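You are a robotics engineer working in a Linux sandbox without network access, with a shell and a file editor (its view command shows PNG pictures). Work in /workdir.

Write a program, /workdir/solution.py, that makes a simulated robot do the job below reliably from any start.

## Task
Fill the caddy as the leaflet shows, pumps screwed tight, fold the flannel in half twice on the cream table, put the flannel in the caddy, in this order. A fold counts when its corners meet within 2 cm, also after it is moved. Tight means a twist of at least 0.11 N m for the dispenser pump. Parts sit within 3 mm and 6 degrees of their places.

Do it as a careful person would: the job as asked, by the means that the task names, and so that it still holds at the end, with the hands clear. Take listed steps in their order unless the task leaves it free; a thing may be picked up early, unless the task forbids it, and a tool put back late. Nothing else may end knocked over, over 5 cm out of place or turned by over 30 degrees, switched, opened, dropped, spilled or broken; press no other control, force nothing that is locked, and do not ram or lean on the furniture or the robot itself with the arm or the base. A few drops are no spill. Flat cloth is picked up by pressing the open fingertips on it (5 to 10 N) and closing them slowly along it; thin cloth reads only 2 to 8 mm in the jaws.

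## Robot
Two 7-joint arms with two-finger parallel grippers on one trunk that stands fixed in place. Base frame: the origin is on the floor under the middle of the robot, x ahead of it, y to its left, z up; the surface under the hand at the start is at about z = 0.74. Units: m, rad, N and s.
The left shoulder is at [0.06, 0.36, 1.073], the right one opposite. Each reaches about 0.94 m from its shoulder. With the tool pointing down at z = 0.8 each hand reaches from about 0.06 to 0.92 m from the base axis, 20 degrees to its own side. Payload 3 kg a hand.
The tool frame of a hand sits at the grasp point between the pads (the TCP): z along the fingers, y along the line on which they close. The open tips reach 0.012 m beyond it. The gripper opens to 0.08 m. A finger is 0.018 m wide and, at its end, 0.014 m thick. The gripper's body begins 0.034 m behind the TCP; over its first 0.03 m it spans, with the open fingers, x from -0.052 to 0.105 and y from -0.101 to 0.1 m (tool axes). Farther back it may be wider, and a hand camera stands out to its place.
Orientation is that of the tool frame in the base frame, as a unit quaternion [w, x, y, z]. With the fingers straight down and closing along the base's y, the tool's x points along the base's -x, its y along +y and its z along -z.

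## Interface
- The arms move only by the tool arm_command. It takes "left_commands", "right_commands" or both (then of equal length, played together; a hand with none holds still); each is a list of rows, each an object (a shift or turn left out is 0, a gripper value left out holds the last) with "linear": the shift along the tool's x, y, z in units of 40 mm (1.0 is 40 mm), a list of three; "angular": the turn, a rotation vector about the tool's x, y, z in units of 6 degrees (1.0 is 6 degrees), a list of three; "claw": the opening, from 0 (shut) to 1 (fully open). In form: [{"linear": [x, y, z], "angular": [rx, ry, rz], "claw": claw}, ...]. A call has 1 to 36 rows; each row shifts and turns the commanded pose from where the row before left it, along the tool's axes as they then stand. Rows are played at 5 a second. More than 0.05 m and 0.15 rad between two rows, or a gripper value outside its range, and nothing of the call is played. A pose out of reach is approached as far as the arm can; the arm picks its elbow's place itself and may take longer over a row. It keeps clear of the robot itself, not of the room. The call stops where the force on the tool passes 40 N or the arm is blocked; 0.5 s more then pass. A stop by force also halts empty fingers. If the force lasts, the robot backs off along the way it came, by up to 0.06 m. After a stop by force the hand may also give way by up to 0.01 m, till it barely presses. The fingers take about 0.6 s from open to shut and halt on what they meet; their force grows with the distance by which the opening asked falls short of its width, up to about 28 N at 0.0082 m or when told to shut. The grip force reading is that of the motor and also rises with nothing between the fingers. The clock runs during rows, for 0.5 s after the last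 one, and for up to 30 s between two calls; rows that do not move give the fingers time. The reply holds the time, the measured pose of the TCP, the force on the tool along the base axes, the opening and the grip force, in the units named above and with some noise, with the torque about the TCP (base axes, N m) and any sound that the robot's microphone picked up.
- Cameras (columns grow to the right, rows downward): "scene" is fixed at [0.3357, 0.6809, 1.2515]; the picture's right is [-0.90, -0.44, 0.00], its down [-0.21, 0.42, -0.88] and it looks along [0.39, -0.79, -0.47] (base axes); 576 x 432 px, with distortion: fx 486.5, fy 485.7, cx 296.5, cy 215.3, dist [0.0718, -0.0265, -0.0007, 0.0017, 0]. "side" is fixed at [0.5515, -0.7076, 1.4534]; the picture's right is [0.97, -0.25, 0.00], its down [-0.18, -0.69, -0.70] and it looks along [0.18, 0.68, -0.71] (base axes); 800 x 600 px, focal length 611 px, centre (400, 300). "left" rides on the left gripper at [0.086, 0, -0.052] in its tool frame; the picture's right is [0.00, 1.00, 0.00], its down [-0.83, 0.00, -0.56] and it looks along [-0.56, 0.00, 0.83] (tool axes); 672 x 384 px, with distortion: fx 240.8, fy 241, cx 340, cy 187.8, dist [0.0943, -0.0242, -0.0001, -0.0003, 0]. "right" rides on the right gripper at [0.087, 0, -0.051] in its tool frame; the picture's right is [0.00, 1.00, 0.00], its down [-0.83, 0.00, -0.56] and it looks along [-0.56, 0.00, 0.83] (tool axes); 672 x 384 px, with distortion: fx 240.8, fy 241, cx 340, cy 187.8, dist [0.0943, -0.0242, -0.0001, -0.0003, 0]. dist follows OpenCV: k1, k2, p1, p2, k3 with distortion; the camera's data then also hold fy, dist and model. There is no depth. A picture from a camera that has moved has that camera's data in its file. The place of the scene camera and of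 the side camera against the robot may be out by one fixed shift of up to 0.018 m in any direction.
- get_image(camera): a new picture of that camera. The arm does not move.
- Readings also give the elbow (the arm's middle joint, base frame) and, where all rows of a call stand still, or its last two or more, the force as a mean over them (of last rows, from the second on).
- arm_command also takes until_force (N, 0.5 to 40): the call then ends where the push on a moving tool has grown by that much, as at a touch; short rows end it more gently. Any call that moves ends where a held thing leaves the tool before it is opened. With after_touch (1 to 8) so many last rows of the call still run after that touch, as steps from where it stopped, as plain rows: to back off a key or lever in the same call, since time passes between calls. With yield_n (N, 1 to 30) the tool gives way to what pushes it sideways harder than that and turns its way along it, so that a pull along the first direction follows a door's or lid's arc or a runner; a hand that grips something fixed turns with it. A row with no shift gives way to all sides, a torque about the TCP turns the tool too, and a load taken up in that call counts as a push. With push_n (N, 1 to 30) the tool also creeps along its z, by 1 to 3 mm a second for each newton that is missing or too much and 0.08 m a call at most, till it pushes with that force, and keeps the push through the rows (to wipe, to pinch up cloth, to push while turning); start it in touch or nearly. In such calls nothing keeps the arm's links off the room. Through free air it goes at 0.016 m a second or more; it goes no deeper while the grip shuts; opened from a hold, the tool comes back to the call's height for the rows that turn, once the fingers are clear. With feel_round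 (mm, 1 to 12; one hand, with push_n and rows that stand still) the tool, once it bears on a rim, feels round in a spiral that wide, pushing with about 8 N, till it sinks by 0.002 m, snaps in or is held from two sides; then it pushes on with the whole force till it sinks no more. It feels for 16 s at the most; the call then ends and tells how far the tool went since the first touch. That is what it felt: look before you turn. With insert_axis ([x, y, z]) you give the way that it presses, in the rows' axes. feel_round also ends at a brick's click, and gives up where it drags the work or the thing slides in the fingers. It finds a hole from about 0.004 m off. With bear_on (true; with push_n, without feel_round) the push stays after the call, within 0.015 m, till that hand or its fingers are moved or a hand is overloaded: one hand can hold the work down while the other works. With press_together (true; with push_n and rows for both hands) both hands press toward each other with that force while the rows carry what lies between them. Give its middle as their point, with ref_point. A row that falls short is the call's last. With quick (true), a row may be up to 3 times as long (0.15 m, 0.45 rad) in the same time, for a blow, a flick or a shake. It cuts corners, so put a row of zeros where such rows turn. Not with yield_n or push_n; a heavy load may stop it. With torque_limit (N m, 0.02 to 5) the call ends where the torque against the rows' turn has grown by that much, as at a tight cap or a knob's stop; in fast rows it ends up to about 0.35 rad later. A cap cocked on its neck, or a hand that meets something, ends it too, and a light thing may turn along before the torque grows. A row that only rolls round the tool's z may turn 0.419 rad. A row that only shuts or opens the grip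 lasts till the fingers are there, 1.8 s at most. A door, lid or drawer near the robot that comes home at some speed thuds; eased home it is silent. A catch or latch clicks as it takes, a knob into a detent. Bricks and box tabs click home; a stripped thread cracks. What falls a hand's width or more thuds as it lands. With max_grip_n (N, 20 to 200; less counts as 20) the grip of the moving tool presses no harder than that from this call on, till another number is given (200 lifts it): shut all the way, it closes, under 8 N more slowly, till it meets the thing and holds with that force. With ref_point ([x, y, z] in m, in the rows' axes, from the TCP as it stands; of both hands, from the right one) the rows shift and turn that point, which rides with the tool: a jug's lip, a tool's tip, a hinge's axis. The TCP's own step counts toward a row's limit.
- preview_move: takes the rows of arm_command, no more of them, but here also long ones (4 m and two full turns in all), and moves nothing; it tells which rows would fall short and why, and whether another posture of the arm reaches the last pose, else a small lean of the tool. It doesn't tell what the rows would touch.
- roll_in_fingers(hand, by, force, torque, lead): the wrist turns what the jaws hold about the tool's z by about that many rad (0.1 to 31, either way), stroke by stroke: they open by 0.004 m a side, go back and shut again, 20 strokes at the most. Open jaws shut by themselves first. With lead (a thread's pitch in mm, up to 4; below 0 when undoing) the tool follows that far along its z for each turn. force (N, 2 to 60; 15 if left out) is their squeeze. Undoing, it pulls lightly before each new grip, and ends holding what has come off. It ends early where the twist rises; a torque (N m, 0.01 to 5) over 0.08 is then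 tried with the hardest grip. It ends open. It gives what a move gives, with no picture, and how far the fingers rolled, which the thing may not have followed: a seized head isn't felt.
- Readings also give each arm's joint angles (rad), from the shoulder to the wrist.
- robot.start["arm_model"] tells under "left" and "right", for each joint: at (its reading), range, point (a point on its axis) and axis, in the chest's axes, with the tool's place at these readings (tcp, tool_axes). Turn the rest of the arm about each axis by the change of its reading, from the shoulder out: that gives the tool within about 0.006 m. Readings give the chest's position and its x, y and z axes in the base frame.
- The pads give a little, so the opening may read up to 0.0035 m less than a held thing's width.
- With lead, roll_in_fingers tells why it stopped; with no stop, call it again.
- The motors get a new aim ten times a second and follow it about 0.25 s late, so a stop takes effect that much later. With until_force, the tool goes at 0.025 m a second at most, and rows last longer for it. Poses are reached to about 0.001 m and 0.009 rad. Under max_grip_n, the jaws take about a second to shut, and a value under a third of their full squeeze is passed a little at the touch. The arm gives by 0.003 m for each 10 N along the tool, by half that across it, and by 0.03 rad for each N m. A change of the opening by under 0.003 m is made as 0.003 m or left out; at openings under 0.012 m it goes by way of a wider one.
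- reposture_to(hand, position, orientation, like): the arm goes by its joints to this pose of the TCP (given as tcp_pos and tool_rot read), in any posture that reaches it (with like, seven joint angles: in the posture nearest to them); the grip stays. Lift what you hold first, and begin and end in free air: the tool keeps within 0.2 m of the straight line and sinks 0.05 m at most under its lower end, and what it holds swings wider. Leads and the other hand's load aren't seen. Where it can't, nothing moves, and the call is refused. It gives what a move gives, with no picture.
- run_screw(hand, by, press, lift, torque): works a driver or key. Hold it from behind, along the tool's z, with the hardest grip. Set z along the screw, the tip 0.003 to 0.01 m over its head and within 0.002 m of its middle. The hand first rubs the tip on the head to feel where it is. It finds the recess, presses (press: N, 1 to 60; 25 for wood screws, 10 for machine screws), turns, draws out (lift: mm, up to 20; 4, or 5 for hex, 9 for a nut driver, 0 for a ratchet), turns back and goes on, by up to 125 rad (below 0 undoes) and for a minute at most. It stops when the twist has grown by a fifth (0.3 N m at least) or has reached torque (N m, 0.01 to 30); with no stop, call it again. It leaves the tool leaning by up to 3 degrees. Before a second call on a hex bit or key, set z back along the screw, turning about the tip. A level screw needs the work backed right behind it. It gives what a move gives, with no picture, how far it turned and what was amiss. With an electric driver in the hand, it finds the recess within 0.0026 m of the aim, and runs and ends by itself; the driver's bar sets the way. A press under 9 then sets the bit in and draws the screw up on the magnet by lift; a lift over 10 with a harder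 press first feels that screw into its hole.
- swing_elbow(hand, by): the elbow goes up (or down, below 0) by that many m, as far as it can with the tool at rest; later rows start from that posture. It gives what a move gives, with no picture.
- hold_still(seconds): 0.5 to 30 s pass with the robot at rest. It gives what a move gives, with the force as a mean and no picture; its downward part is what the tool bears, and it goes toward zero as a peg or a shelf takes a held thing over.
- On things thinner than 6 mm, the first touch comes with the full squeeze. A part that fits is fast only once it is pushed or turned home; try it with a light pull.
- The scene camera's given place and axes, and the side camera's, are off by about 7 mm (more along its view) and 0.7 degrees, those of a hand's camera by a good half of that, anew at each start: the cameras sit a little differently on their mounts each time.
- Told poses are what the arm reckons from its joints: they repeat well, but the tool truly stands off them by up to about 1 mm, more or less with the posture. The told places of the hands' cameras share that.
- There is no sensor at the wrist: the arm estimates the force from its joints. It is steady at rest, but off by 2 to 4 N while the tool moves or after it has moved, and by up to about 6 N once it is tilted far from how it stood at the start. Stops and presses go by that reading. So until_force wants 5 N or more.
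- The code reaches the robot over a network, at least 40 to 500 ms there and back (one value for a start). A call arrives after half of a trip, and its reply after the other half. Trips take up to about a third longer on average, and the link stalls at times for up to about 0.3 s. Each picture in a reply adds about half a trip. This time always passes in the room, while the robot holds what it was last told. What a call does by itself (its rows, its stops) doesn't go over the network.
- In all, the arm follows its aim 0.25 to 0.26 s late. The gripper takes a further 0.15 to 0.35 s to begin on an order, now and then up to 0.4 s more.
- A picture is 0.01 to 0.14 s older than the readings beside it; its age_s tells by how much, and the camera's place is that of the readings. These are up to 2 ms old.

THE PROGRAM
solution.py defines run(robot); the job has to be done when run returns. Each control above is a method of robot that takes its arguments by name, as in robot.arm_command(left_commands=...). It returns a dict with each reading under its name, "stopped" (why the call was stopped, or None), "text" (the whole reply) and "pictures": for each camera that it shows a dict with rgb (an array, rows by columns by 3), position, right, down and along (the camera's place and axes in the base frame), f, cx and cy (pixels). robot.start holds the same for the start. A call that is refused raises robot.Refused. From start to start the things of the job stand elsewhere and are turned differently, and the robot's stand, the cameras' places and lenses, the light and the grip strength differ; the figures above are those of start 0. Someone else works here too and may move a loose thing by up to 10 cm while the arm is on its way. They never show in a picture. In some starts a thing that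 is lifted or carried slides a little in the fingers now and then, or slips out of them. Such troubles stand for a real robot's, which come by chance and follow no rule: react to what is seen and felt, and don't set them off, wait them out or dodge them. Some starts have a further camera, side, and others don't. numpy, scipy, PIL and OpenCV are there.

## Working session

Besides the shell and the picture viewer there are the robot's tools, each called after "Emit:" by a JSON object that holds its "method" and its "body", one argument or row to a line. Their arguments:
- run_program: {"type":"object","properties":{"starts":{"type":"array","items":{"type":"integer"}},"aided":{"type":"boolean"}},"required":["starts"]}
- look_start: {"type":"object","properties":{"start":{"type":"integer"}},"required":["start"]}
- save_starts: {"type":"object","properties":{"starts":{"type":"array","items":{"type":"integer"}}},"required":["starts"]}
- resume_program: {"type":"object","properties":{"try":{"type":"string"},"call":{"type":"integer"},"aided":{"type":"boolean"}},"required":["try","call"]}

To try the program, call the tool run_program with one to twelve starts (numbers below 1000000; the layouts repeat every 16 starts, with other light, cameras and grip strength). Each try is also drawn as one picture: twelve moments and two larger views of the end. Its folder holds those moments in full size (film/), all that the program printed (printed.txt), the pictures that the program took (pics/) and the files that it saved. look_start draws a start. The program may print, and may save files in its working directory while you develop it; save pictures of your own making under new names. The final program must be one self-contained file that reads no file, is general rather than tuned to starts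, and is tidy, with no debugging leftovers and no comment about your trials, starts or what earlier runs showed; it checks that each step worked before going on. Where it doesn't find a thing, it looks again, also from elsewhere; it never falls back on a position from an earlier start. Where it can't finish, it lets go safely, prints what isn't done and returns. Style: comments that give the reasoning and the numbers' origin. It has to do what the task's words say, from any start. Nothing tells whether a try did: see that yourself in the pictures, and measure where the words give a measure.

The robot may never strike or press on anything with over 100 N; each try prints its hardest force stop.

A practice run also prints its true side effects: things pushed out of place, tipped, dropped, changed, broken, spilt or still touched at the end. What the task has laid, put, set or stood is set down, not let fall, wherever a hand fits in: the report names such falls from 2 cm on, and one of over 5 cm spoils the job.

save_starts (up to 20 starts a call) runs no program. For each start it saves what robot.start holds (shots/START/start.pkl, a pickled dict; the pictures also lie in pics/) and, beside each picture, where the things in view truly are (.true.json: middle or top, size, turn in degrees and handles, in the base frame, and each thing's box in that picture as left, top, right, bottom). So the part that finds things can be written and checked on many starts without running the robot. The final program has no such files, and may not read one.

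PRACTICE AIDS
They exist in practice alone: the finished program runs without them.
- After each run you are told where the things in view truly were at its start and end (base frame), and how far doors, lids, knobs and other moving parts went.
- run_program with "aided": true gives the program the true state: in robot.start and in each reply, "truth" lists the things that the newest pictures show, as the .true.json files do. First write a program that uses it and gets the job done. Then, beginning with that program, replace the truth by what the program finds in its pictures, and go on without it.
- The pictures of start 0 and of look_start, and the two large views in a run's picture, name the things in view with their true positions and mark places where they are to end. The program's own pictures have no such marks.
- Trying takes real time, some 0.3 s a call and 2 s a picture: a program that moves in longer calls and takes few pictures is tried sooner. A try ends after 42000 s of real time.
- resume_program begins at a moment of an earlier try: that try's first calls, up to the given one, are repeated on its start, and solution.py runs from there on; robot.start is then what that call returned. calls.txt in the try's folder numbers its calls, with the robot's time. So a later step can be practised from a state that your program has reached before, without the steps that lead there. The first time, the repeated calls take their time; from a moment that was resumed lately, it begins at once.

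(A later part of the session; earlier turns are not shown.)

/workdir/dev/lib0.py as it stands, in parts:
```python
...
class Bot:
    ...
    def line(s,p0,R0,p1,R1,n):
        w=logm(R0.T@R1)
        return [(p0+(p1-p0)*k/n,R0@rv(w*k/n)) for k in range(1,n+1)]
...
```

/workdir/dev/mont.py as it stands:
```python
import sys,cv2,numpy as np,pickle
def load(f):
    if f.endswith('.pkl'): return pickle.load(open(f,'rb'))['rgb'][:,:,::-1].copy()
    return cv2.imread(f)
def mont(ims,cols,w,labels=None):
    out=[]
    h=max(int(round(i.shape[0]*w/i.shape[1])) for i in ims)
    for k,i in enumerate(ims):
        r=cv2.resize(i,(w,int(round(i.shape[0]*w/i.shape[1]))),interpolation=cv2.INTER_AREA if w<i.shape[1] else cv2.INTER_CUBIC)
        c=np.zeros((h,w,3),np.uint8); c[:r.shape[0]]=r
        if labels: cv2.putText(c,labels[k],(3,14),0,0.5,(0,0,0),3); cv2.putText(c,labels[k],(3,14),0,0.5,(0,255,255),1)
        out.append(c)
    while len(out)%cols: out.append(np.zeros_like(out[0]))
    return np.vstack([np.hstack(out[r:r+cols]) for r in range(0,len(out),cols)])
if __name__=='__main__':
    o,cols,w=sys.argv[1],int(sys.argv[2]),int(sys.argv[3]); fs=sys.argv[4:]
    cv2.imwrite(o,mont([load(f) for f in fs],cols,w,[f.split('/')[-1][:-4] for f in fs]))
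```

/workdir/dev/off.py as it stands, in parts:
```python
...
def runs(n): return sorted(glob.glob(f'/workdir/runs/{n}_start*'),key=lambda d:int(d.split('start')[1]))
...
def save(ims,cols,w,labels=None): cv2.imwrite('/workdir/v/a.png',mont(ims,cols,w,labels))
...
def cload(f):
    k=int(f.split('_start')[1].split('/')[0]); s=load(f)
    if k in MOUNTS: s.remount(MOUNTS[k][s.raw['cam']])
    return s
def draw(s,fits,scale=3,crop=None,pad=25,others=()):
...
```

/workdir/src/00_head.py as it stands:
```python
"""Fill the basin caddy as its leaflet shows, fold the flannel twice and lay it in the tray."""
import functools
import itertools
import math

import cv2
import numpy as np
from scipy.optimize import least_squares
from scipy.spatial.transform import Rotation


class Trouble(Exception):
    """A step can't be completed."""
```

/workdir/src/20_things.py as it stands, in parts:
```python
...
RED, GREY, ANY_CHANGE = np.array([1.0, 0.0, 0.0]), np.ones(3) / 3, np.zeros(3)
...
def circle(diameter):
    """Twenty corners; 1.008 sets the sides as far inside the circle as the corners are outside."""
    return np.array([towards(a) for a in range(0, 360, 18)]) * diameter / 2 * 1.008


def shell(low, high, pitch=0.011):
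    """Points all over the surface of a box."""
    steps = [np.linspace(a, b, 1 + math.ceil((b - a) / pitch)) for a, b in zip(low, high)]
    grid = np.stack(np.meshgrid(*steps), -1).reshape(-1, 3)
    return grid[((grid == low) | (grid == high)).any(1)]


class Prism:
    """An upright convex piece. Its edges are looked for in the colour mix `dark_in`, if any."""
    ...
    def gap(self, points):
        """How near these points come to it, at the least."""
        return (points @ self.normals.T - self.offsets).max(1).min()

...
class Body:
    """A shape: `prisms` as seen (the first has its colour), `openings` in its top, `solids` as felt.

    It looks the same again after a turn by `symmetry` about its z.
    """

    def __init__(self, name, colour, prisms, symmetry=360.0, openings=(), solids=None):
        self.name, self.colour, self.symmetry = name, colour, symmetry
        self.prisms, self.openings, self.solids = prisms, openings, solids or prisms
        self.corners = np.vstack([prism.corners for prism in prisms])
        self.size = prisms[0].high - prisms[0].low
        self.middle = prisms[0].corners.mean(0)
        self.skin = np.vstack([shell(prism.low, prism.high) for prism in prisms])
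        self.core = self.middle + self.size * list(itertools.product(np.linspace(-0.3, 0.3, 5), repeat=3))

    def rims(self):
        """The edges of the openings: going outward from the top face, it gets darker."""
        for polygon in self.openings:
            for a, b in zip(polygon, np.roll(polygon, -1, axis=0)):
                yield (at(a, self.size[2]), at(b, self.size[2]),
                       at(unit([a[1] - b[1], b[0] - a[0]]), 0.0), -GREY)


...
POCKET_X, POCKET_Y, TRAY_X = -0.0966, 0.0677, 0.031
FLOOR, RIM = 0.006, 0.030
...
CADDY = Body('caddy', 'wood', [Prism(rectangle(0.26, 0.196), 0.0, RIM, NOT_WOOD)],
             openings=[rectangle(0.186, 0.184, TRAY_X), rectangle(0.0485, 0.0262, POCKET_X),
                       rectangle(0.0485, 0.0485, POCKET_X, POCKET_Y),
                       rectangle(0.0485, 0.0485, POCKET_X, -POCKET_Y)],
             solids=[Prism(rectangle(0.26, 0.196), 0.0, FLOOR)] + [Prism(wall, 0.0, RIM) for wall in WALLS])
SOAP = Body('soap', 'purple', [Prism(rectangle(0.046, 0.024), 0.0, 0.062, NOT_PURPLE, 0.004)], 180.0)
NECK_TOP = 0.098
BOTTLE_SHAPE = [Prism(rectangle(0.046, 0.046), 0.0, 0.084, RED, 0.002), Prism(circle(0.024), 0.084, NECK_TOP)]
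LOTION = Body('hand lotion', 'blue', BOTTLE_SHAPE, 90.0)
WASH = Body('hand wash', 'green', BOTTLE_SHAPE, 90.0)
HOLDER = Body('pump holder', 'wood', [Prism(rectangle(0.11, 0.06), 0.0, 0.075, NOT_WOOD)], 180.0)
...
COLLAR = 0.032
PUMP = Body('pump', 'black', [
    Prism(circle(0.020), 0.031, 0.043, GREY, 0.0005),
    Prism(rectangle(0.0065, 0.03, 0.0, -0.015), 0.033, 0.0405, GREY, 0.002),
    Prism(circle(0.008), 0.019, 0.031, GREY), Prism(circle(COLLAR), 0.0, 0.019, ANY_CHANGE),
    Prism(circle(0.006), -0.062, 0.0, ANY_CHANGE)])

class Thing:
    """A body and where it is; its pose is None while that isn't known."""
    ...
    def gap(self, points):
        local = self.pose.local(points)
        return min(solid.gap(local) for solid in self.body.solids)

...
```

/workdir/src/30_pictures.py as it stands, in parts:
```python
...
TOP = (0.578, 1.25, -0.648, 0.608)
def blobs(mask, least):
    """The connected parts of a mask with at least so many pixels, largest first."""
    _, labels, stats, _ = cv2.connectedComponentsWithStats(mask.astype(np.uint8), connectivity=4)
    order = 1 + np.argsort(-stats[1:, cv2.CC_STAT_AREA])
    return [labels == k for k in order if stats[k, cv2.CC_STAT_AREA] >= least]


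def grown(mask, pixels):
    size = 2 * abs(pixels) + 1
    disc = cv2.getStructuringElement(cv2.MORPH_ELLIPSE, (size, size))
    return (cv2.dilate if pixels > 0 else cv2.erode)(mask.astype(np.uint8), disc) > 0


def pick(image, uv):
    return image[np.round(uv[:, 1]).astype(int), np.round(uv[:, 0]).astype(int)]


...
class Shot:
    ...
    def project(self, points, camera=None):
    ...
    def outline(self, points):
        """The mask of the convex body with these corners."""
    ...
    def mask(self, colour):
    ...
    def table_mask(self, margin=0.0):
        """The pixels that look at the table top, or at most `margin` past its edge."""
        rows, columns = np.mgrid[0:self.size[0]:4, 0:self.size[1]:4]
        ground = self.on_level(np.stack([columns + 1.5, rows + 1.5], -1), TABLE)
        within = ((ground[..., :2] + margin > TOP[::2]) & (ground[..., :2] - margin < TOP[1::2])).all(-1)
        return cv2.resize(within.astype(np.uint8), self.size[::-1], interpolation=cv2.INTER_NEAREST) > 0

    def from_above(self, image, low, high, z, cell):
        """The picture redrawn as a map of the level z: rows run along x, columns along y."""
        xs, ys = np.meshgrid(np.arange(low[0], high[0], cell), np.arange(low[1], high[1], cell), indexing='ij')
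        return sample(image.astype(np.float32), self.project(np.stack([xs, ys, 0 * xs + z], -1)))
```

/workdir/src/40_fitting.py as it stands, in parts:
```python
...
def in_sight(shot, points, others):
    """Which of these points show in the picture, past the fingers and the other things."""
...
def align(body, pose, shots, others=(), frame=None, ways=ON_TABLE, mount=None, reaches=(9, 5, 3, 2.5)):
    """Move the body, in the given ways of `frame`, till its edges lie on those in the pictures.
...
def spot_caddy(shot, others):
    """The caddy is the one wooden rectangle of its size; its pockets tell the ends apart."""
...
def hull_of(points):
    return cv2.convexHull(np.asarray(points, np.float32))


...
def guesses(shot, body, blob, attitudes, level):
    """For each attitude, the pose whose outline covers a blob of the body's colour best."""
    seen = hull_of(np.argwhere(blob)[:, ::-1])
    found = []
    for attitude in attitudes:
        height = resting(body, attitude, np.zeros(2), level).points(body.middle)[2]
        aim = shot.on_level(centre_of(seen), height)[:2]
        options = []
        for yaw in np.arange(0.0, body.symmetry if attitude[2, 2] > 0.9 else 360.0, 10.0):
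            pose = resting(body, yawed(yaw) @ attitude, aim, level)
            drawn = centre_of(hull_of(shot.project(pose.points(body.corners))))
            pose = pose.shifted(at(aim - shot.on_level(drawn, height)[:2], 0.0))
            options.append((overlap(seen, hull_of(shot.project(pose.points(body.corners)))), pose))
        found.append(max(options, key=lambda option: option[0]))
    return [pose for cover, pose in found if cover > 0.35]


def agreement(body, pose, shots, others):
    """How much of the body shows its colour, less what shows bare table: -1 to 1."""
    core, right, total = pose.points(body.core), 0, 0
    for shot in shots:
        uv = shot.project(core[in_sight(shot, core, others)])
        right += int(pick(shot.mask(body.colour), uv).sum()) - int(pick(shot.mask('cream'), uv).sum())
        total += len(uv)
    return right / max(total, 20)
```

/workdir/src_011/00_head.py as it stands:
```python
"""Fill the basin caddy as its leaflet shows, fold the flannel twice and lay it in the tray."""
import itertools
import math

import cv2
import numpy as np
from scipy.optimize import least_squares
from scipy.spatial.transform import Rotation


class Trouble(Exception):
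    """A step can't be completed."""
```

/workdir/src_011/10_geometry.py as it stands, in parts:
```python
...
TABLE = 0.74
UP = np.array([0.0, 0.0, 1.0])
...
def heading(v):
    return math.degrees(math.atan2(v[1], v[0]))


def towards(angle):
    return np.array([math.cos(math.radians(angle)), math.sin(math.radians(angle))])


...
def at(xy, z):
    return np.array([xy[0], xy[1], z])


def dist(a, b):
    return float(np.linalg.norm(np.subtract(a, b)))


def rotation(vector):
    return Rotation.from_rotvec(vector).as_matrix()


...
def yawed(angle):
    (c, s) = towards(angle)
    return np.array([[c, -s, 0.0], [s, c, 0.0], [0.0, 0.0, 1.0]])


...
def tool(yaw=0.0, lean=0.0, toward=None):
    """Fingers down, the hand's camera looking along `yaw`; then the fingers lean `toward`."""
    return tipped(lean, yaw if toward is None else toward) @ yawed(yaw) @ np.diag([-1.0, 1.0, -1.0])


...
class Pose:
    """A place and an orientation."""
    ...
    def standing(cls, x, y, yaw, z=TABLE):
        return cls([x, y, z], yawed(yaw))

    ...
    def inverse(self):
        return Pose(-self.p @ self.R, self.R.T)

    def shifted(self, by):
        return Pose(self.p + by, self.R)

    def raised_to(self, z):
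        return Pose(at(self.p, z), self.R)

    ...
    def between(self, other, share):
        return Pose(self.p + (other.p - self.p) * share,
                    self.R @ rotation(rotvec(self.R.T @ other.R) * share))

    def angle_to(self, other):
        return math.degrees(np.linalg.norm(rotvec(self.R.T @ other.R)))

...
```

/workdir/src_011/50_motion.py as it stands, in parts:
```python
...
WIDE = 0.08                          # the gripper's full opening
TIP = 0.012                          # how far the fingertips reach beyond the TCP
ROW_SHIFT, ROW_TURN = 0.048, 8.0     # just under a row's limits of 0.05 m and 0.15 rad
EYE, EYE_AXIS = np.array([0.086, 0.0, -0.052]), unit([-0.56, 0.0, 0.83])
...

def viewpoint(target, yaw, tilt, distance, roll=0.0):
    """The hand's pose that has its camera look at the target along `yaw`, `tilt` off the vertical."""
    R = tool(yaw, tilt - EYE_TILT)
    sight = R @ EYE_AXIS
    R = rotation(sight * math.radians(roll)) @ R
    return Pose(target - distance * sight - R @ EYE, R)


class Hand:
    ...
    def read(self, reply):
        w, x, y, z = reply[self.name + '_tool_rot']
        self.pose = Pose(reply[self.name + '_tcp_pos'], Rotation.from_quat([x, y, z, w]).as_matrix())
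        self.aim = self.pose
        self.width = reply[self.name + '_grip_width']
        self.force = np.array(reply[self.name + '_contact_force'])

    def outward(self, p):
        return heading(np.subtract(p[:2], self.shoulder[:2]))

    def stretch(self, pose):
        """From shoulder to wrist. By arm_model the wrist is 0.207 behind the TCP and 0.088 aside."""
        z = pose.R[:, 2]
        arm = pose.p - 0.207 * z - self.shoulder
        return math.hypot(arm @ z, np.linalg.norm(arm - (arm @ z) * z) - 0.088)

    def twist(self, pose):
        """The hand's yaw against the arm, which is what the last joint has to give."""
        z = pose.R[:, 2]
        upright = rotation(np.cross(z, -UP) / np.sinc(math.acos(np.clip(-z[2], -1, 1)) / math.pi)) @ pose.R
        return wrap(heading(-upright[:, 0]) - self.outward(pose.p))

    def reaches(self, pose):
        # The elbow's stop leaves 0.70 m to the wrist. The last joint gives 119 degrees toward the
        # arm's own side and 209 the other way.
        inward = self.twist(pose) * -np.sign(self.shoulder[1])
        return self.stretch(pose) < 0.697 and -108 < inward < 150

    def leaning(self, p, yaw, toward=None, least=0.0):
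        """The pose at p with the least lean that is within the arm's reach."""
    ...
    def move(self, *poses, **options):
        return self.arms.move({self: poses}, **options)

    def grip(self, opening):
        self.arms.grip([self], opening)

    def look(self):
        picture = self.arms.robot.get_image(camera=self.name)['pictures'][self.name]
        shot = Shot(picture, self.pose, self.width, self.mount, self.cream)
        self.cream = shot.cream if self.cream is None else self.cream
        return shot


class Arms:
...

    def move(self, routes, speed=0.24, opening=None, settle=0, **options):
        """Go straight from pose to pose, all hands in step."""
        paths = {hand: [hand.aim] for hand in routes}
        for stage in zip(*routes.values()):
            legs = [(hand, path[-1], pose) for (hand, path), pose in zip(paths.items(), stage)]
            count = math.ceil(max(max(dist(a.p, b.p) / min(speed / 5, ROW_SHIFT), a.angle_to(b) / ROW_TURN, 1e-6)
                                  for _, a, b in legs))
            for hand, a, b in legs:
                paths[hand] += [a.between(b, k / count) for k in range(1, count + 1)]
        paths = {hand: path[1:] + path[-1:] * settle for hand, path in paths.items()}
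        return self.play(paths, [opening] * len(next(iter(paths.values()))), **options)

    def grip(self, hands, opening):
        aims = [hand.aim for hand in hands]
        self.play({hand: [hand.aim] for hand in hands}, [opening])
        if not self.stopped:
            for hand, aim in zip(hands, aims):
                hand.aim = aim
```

View /workdir/v/a.png

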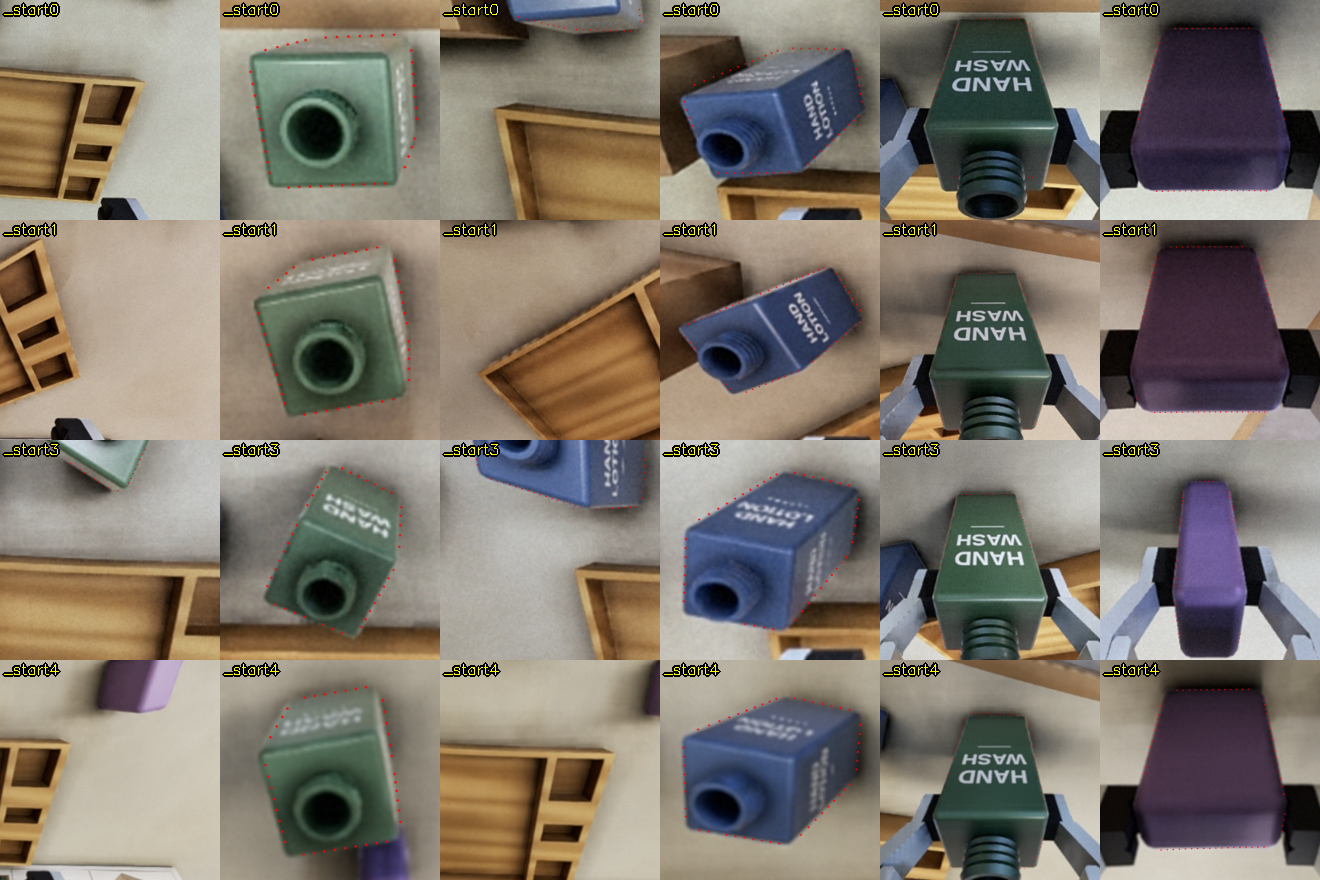

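```bash
cd /workdir; python3 - <<'E'
s=open('src/20_things.py').read()
s=s.replace('''    It looks the same again after a turn by `symmetry` about its z.
    """

    def __init__(self, name, colour, prisms, symmetry=360.0, openings=(), solids=None):
        self.name, self.colour, self.symmetry = name, colour, symmetry
''','''    It is the same again after a turn by `symmetry` about its z, and is gripped at one of the
    heights `grips` on that axis.
    """

    def __init__(self, name, colour, prisms, symmetry=360.0, grips=(), openings=(), solids=None):
        self.name, self.colour, self.symmetry, self.grips = name, colour, symmetry, grips
''')
s=s.replace('''        self.core = self.middle + self.size * list(itertools.product(np.linspace(-0.3, 0.3, 5), repeat=3))
''','''        coloured = [prism for prism in prisms if prism.dark_in is prisms[0].dark_in]
        self.coloured = np.vstack([prism.corners for prism in coloured])
        shares = np.array(list(itertools.product(np.linspace(0.2, 0.8, 4), repeat=3)))
        self.core = np.vstack([prism.low + (prism.high - prism.low) * shares for prism in coloured])
''')
s=s.replace("NOT_PURPLE, 0.004)], 180.0)","NOT_PURPLE, 0.004)], 180.0,\n            (0.046, 0.053, 0.016))")
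s=s.replace("BOTTLE_SHAPE, 90.0)","BOTTLE_SHAPE, 90.0, (0.072,))")
s=s.replace("Prism(circle(0.006), -0.062, 0.0, ANY_CHANGE)])","Prism(circle(0.006), -0.062, 0.0, ANY_CHANGE)], grips=(0.014,))")
open('src/20_things.py','w').write(s)
s=open('src/40_fitting.py').read()
s=s.replace("pose.points(body.corners))))\n            pose = pose.shifted","pose.points(body.coloured))))\n            pose = pose.shifted").replace("hull_of(shot.project(pose.points(body.corners)))), pose))","hull_of(shot.project(pose.points(body.coloured)))), pose))")
a=s.index('def agreement')
s=s[:a]+'''def agreement(body, pose, shots, others):
    """How much of the body shows its colour, less what shows bare table: -1 to 1, 0 if out of sight."""
    core, right, total = pose.points(body.core), 0, 0
    for shot in shots:
        uv = shot.project(core[in_sight(shot, core, others)])
        right += int(pick(shot.mask(body.colour), uv).sum()) - int(pick(shot.mask('cream'), uv).sum())
        total += len(uv)
    return right / max(total, len(core) / 2)


'''
open('src/40_fitting.py','w').write(s)

s=open('src/50_motion.py').read()
s=s.replace('''

def viewpoint(''','''# The hand above the fingers: its slim body, the box on its back and the camera on its stalk.
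HAND_BODY = np.vstack([shell([-0.032, -0.103, -0.09], [0.032, 0.103, -0.034]),
                       shell([-0.052, -0.045, -0.11], [-0.032, 0.045, -0.05]),
                       shell([0.04, -0.02, -0.09], [0.106, 0.02, -0.034])])
CRUISE = TABLE + 0.15                # over all that stands on the table: a fitted pump is 0.135 high


@functools.lru_cache(maxsize=32)
def gripper(opening):
    """Points all over the hand, in the tool's frame. Above the pads the fingers splay outward."""
    y = opening / 2
    finger = np.vstack([shell([-0.009, y, -0.012], [0.009, y + 0.015, TIP]),
                        shell([-0.012, y + 0.005, -0.034], [0.012, y + 0.026, -0.012])])
    return np.vstack([finger, finger * [1, -1, 1], HAND_BODY])


def viewpoint(''',1)
s=s.replace('''    def grip(self, opening):
        self.arms.grip([self], opening)
''','''    def route(self, start, end):
        """The poses that lead from one to the other; a wide turn must go the way the wrist can."""
        twists = self.twist(start), self.twist(end)
        middle = (start.p + end.p) / 2
        turn = [self.leaning(middle, self.outward(middle) + np.mean(twists))]
        return turn * int(np.ptp(twists) > 140) + [end]

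    def overhead(self, pose):
        """The pose raised till the whole hand is at cruising height, as near as the arm reaches."""
        pose = pose.shifted(UP * max(0.0, CRUISE - pose.points(gripper(WIDE))[:, 2].min()))
        while self.stretch(pose) > 0.695:
            pose = pose.shifted(at(towards(self.outward(pose.p)) * -0.003, 0.0))
        return pose

    def travel(self, pose, opening=WIDE):
        """Go up, across and down to a pose with the empty hand; the fingers move only once it is up."""
        up, over = self.overhead(self.pose), self.overhead(pose)
        if dist(up.p, self.pose.p) > 0.002:
            self.arms.insist(self.move(up))
        self.arms.insist(self.move(*self.route(up, over), pose, opening=opening, settle=1))

    def grip(self, opening):
        self.arms.grip([self], opening)
''')
s=s.replace('''    def grip(self, hands, opening):''','''    def insist(self, arrived):
        if not arrived:
            raise Trouble(self.stopped or 'an arm fell short of its aim')

    def grip(self, hands, opening):''')
s=s.replace("""            count = math.ceil(max(max(dist(a.p, b.p) / min(speed / 5, ROW_SHIFT), a.angle_to(b) / ROW_TURN, 1e-6)
                                  for _, a, b in legs))
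""","""            count = math.ceil(max(max(dist(a.p, b.p) / min(speed / 5, ROW_SHIFT), a.angle_to(b) / turn, 1e-6)
                                  for _, a, b in legs))
""").replace("def move(self, routes, speed=0.24, opening=None, settle=0, **options):","def move(self, routes, speed=0.24, turn=ROW_TURN, opening=None, settle=0, **options):")
open('src/50_motion.py','w').write(s)
E
cat > src/60_scene.py <<'E'
# ---------------------------------------------------------------------------------------------
# Keeping track of the caddy and its parts
# ---------------------------------------------------------------------------------------------
# Spots to look at when a thing's place is unknown; together they cover what the right hand reaches.
SEARCH = [(0.66, -0.3), (0.66, -0.05), (0.8, -0.2), (0.7, -0.52), (0.8, -0.42), (0.7, 0.12)]
ON_END, ON_SIDE, ON_FACE = np.eye(3), rotation([0, math.pi / 2, 0]), rotation([math.pi / 2, 0, 0])
ATTITUDES = {SOAP: (ON_END, ON_SIDE, ON_FACE), WASH: (ON_END, ON_SIDE), LOTION: (ON_END, ON_SIDE), HOLDER: (ON_END,)}


class Scene:
    """The rigid things, as last seen by the right hand's camera."""

    def __init__(self, hand):
        self.hand = hand
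        self.things = [Thing(body) for body in (CADDY, SOAP, WASH, LOTION, HOLDER, PUMP, PUMP)]
        self.caddy, self.soap, self.wash, self.lotion, self.holder, *self.pumps = self.things

    def known(self, *but):
        return [thing for thing in self.things if thing.pose is not None and thing not in but]

    def room(self, points, *but):
        """How near these points come to the table or to a thing on it."""
        middle = points.mean(0)
        return min([points[:, 2].min() - TABLE] + [thing.gap(points) for thing in self.known(*but)
                                                   if dist(middle[:2], thing.middle[:2]) < 0.35])

    def view(self, xy, yaw, distance=0.3):
        """Look at a spot from 30 degrees off the vertical: from straight above, gloss hides colours."""
        for tilt in range(30, 60, 5):
            pose = self.hand.overhead(viewpoint(at(xy, TABLE + 0.04), self.hand.outward(xy) + yaw, tilt, distance))
            if dist(pose.points(EYE)[:2], xy) < (distance + 0.03) * math.sin(math.radians(tilt)):
                break
        self.hand.travel(pose)
        return self.hand.look()

    def best_fit(self, thing, starts, shots, **options):
        """Take the best of the poses to which these starts lead, if edges and colour bear it out."""
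        others, best = self.known(thing), (0.0, None)
        for start in starts:
            pose, share = align(thing.body, start, shots, others, **options)
            colour = agreement(thing.body, pose, shots, others)
            if min(share, colour) > 0.4 and share + colour > best[0]:
                best = share + colour, pose
        thing.pose = best[1] or thing.pose
        return best[1] is not None

    def confirm(self, thing, shots):
        """Whether the thing is still about where it was; its pose is refined."""
        return thing.pose is not None and self.best_fit(thing, [thing.pose], shots)

    def spot(self, thing, shots):
        """Search these pictures for the thing, wherever it was before."""
        body, others = thing.body, self.known(thing)
        if body is CADDY:
            return self.best_fit(thing, [spot_caddy(shot, others)[0] for shot in shots], shots)
        starts = []
        for shot in shots:
            free = shot.mask(body.colour) & shot.table_mask(0.03 if body is not HOLDER else 0.0)
            for other in others:
                if other.body.colour == body.colour:
                    free &= ~grown(shot.outline(other.pose.points(other.body.coloured)), 3)
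            for blob in blobs(grown(free, 1), 120)[:3]:
                starts += self.guess(shot, body, blob)
        return self.best_fit(thing, starts, shots, reaches=(14, 9, 5, 3, 2.5))

    def guess(self, shot, body, blob):
        if body is PUMP:
            return guesses(shot, body, blob, [ON_END], TABLE + HOLDER.size[2] + PUMP.corners[:, 2].min())
        return guesses(shot, body, blob, ATTITUDES[body], TABLE)

    def locate(self, thing):
        """Find the thing in two pictures from different sides: where it was, else anywhere."""
        for xy in ([] if thing.pose is None else [thing.middle[:2]]) + SEARCH:
            for _ in range(2):
                shots = [self.view(xy, yaw) for yaw in (-35, 35)]
                if not (self.confirm(thing, shots) or self.spot(thing, shots)):
                    break
                if dist(thing.middle[:2], xy) < 0.12:
                    return
                xy = thing.middle[:2]
        thing.pose = None
        raise Trouble(f'the {thing.body.name} was not found')

    def missing(self, shot):
        """The things in whose place this picture shows bare table."""
        return [thing for thing in self.known() if agreement(thing.body, thing.pose, [shot], self.known(thing)) < -0.3]

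    def survey(self):
        """Find the caddy, and by it the camera's true mounting; then find all the parts."""
        hand, caddy = self.hand, self.caddy
        self.locate(caddy)
        shots = []
        for yaw in (70, 0, -70):
            hand.travel(viewpoint(caddy.middle, yaw, 30, 0.28))
            shots.append(hand.look())
        caddy.pose, _ = align(CADDY, caddy.pose, shots, mount=hand.mount, reaches=(12, 8, 5, 3, 2.5, 2.5))
        for xy, things in ((SEARCH[1], self.things[1:3]), (SEARCH[0], self.things[1:4]), ((0.66, -0.44), self.things[3:])):
            shots = [self.view(xy, yaw) for yaw in (-35, 35)]
            for thing in things:
                if thing.pose is None:
                    self.spot(thing, shots)
        for thing in self.things:
            if thing.pose is None:
                self.locate(thing)


E
cat > src/65_planning.py <<'E'
# ---------------------------------------------------------------------------------------------
# Planning grasps and ways
# ---------------------------------------------------------------------------------------------
HOVER = 0.05            # a grasp is approached from this far above, after a last look
LEAST_ROOM = 0.003      # about twice the error with which things are seen
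GOOD_ROOM = 0.012
WALL_GRIP = 0.024       # the TCP's height on the caddy's wall: the tips stay 6 mm above its floor
WALL_OPENING = 0.024

Plan = collections.namedtuple('Plan', 'cost held width opening goal')


def tilt_of(pose):
    return math.degrees(math.acos(np.clip(-pose.R[2, 2], -1, 1)))


def along(start, poses):
    """Poses along a route, some 15 mm or 6 degrees apart."""
    for end in poses:
        count = math.ceil(max(dist(start.p, end.p) / 0.015, start.angle_to(end) / 6, 1))
        yield from (start.between(end, k / count) for k in range(1, count + 1))
        start = end


def grasps(thing, most_lean):
    """Ways to take a thing with the pads flat on it: (pose of the hand, width between the pads)."""
    body, R = thing.body, thing.pose.R
    if body is PUMP:
        # The fingers keep off the spout of a standing pump, and take a lying one across its axis.
        ways = [(heading(R[:, 0]) if thing.upright else heading(R[:, 2]) + 90, COLLAR)]
    else:
        ways = [(heading(R[:, k]), body.size[k]) for k in (0, 1) if abs(R[2, k]) < 0.2]
    for (across, width), side, height in itertools.product(ways, (-90, 90), body.grips):
        p = thing.pose.points([0.0, 0.0, height])
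        for lean in range(-most_lean, most_lean + 1, 10):
            yield Pose(at(p, max(p[2], TABLE + TIP + 0.007)), tool(across + side, lean)), width


def alike(body, pose):
    """All the poses in which the body takes up the same space as in this one."""
    flips = [Pose([0, 0, 0], ON_END)] + [Pose(UP * body.size[2], ON_FACE @ ON_FACE)] * (body is SOAP)
    return [pose @ Pose.standing(0, 0, yaw, 0) @ flip for yaw in np.arange(0, 360, body.symmetry) for flip in flips]


class Planner:
    """Tries out poses of the right hand against its reach and against the scene."""

    def __init__(self, scene):
        self.scene, self.hand = scene, scene.hand

    def room_at(self, pose, opening, *but):
        """The least room round the hand on its way down to a pose; none if that is out of reach."""
        steps = [pose.shifted(UP * HOVER * k) for k in (0, 0.5, 1, 1.6)]
        if tilt_of(pose) > 62 or not all(map(self.hand.reaches, steps)):
            return 0.0
        return min(self.scene.room(step.points(gripper(opening)), *but) for step in steps)

    def transfer(self, thing, goals, most_lean):
        """The best way to bring a thing to one of the goals, or None: upright, roomy, with little turning."""
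        plans = []
        for grasp, width in grasps(thing, most_lean):
            held = grasp.inverse() @ thing.pose
            room, opening = max((min(self.room_at(grasp, width + play, thing), GOOD_ROOM) + play / 5, width + play)
                                for play in (0.012, 0.024))
            room -= (opening - width) / 5
            for goal in goals if room > LEAST_ROOM else ():
                put = goal @ held.inverse()
                least = min(room, self.room_at(put, width + 0.01, thing))
                if least > LEAST_ROOM:
                    twists = self.hand.twist(grasp), self.hand.twist(put)
                    cost = (tilt_of(grasp) + 1.5 * tilt_of(put) + 0.1 * np.abs(twists).sum()
                            + 3000 * (GOOD_ROOM - least) + 1000 * dist(held.points(thing.body.middle), 0.0))
                    plans.append(Plan(cost, held, width, opening, goal))
        return min(plans, key=lambda plan: plan.cost, default=None)

    def carry(self, thing, held, start, end):
        """The lowest route from one pose of the hand to another on which it and its load pass freely."""
        points = np.vstack([gripper(0.05), held.points(thing.body.skin)])
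        for z in np.arange(max(start.p[2], end.p[2]), TABLE + 0.3, 0.008):
            route = [start.raised_to(z)] + self.hand.route(start.raised_to(z), end.raised_to(z))
            if all(self.scene.room(pose.points(points), thing) > 0.008 for pose in along(route[0], route)):
                return route + [end]
        raise Trouble(f'there is no way for the {thing.body.name}')

    def wall_grasps(self):
        """Grips on the caddy's walls that have room, in its own frame, the best first."""
        spots = ([((x, -0.095), 90) for x in (-0.04, -0.01, 0.03, 0.07, 0.1)]
                 + [((0.127, y), 0) for y in (-0.07, -0.03, 0.02)]
                 + [((x, y), 0) for x in (-0.1255, -0.0672) for y in (-POCKET_Y, POCKET_Y)])
        found = []
        for (xy, across), side, lean in itertools.product(spots, (-90, 90), range(-30, 31, 15)):
            grip = Pose(at(xy, WALL_GRIP + abs(lean) * 1e-4), tool(across + side, lean))
            if self.room_at(self.scene.caddy.pose @ grip, WALL_OPENING) > LEAST_ROOM:
                # The farther from the load, which is mostly in the pockets, the more it twists in the pads.
                found.append((abs(lean) + 200 * dist(xy, (-0.04, 0.0)), grip))
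        return [grip for _, grip in sorted(found, key=lambda option: option[0])]

    def slide(self, goals, load):
        """For the first of these poses to which the caddy can be slid: the grip and the caddy's route.

        `load` is what stands in it. The leaflet stands close behind it, so no corner may get
        farther off than one has been.
        """
        scene, start = self.scene, self.scene.caddy.pose
        riders = [scene.caddy, *load]
        walls = CADDY.skin[CADDY.skin[:, 2] > RIM / 2]
        least = min(GOOD_ROOM, scene.room(start.points(walls), *riders) - 0.001)
        farthest = max(scene.back, start.points(walls)[:, 0].max()) + 0.004
        grips = self.wall_grasps()

        def free(pose):
            points = pose.points(walls)
            return TOP[0] - 0.02 < points[:, 0].min() and points[:, 0].max() < farthest and scene.room(points, *riders) > least

        for goal in filter(free, goals):
            corners = [Pose(p, start.R) for p in (at((start.p[0], goal.p[1]), TABLE), at((goal.p[0], start.p[1]), TABLE))]
            for route in ([goal], [corners[0], goal], [Pose(corners[1].p, goal.R), goal]):
                way = list(along(start, route))
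                for grip in grips if all(map(free, way)) else ():
                    if (self.room_at(goal @ grip, WALL_OPENING, *riders) > LEAST_ROOM and all(
                            self.hand.reaches(pose @ grip)
                            and scene.room((pose @ grip).points(HAND_BODY), *riders) > 2 * LEAST_ROOM for pose in way)):
                        return grip, route
        raise Trouble('the caddy cannot be slid to where it is needed')


E
sed -i 's/^import functools/import collections\nimport functools/' src/00_head.py
```

```text
(no output)
```

```bash
cd /workdir; cat > /tmp/t3.py <<'E'
from off import *
ims=[]
for t in('p1','p2','p3','p4','p5','p6','p7'):
    s=cload(f'runs/006_start9/shot_{t}.pkl'); P=[x for x in s.raw['readings']['truth'] if x['name']=='dispenser pump' and 'centre' in x]
    fits=[]
    for x in P:
        R=yawed(x['yaw']); fits.append((PUMP,Pose(np.array(x['centre'])+R@[0,0.007,0.0095],R)))
    ims.append(draw(s,fits,scale=2))
save(ims[:6],3,440)
E
./py /tmp/t3.py
```

```text
(no output)
```

View /workdir/v/a.png

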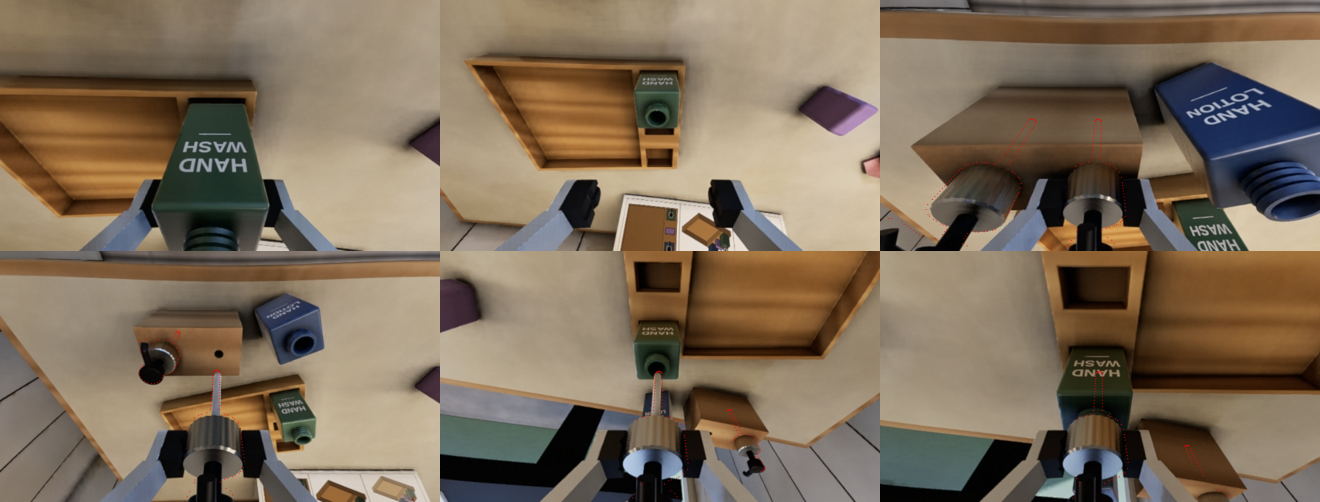

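```bash
cd /workdir; cat > /tmp/t4.py <<'E'
from off import *
ims=[];lab=[]
for d in runs('007'):
    s=cload(f'{d}/shot_s0.pkl'); s2=cload(f'{d}/shot_s3.pkl')
    f=lambda s:s.from_above(s.rgb,(0.56,-0.62),(1.1,0.15),TABLE,0.002)[::-1,::-1,::-1].astype(np.uint8).copy()
    im=f(s); m=s.from_above(s.fingers*1.0,(0.56,-0.62),(1.1,0.15),TABLE,0.002)[::-1,::-1]>0.1; im[m]=f(s2)[m]
    for x in(0.95,1.0): cv2.line(im,(0,int((1.1-x)/0.002)),(400,int((1.1-x)/0.002)),(0,0,255),1)
    ims.append(im); lab.append(d[-7:])
save(ims,4,320,lab)
E
./py /tmp/t4.py
```

```text
(no output)
```

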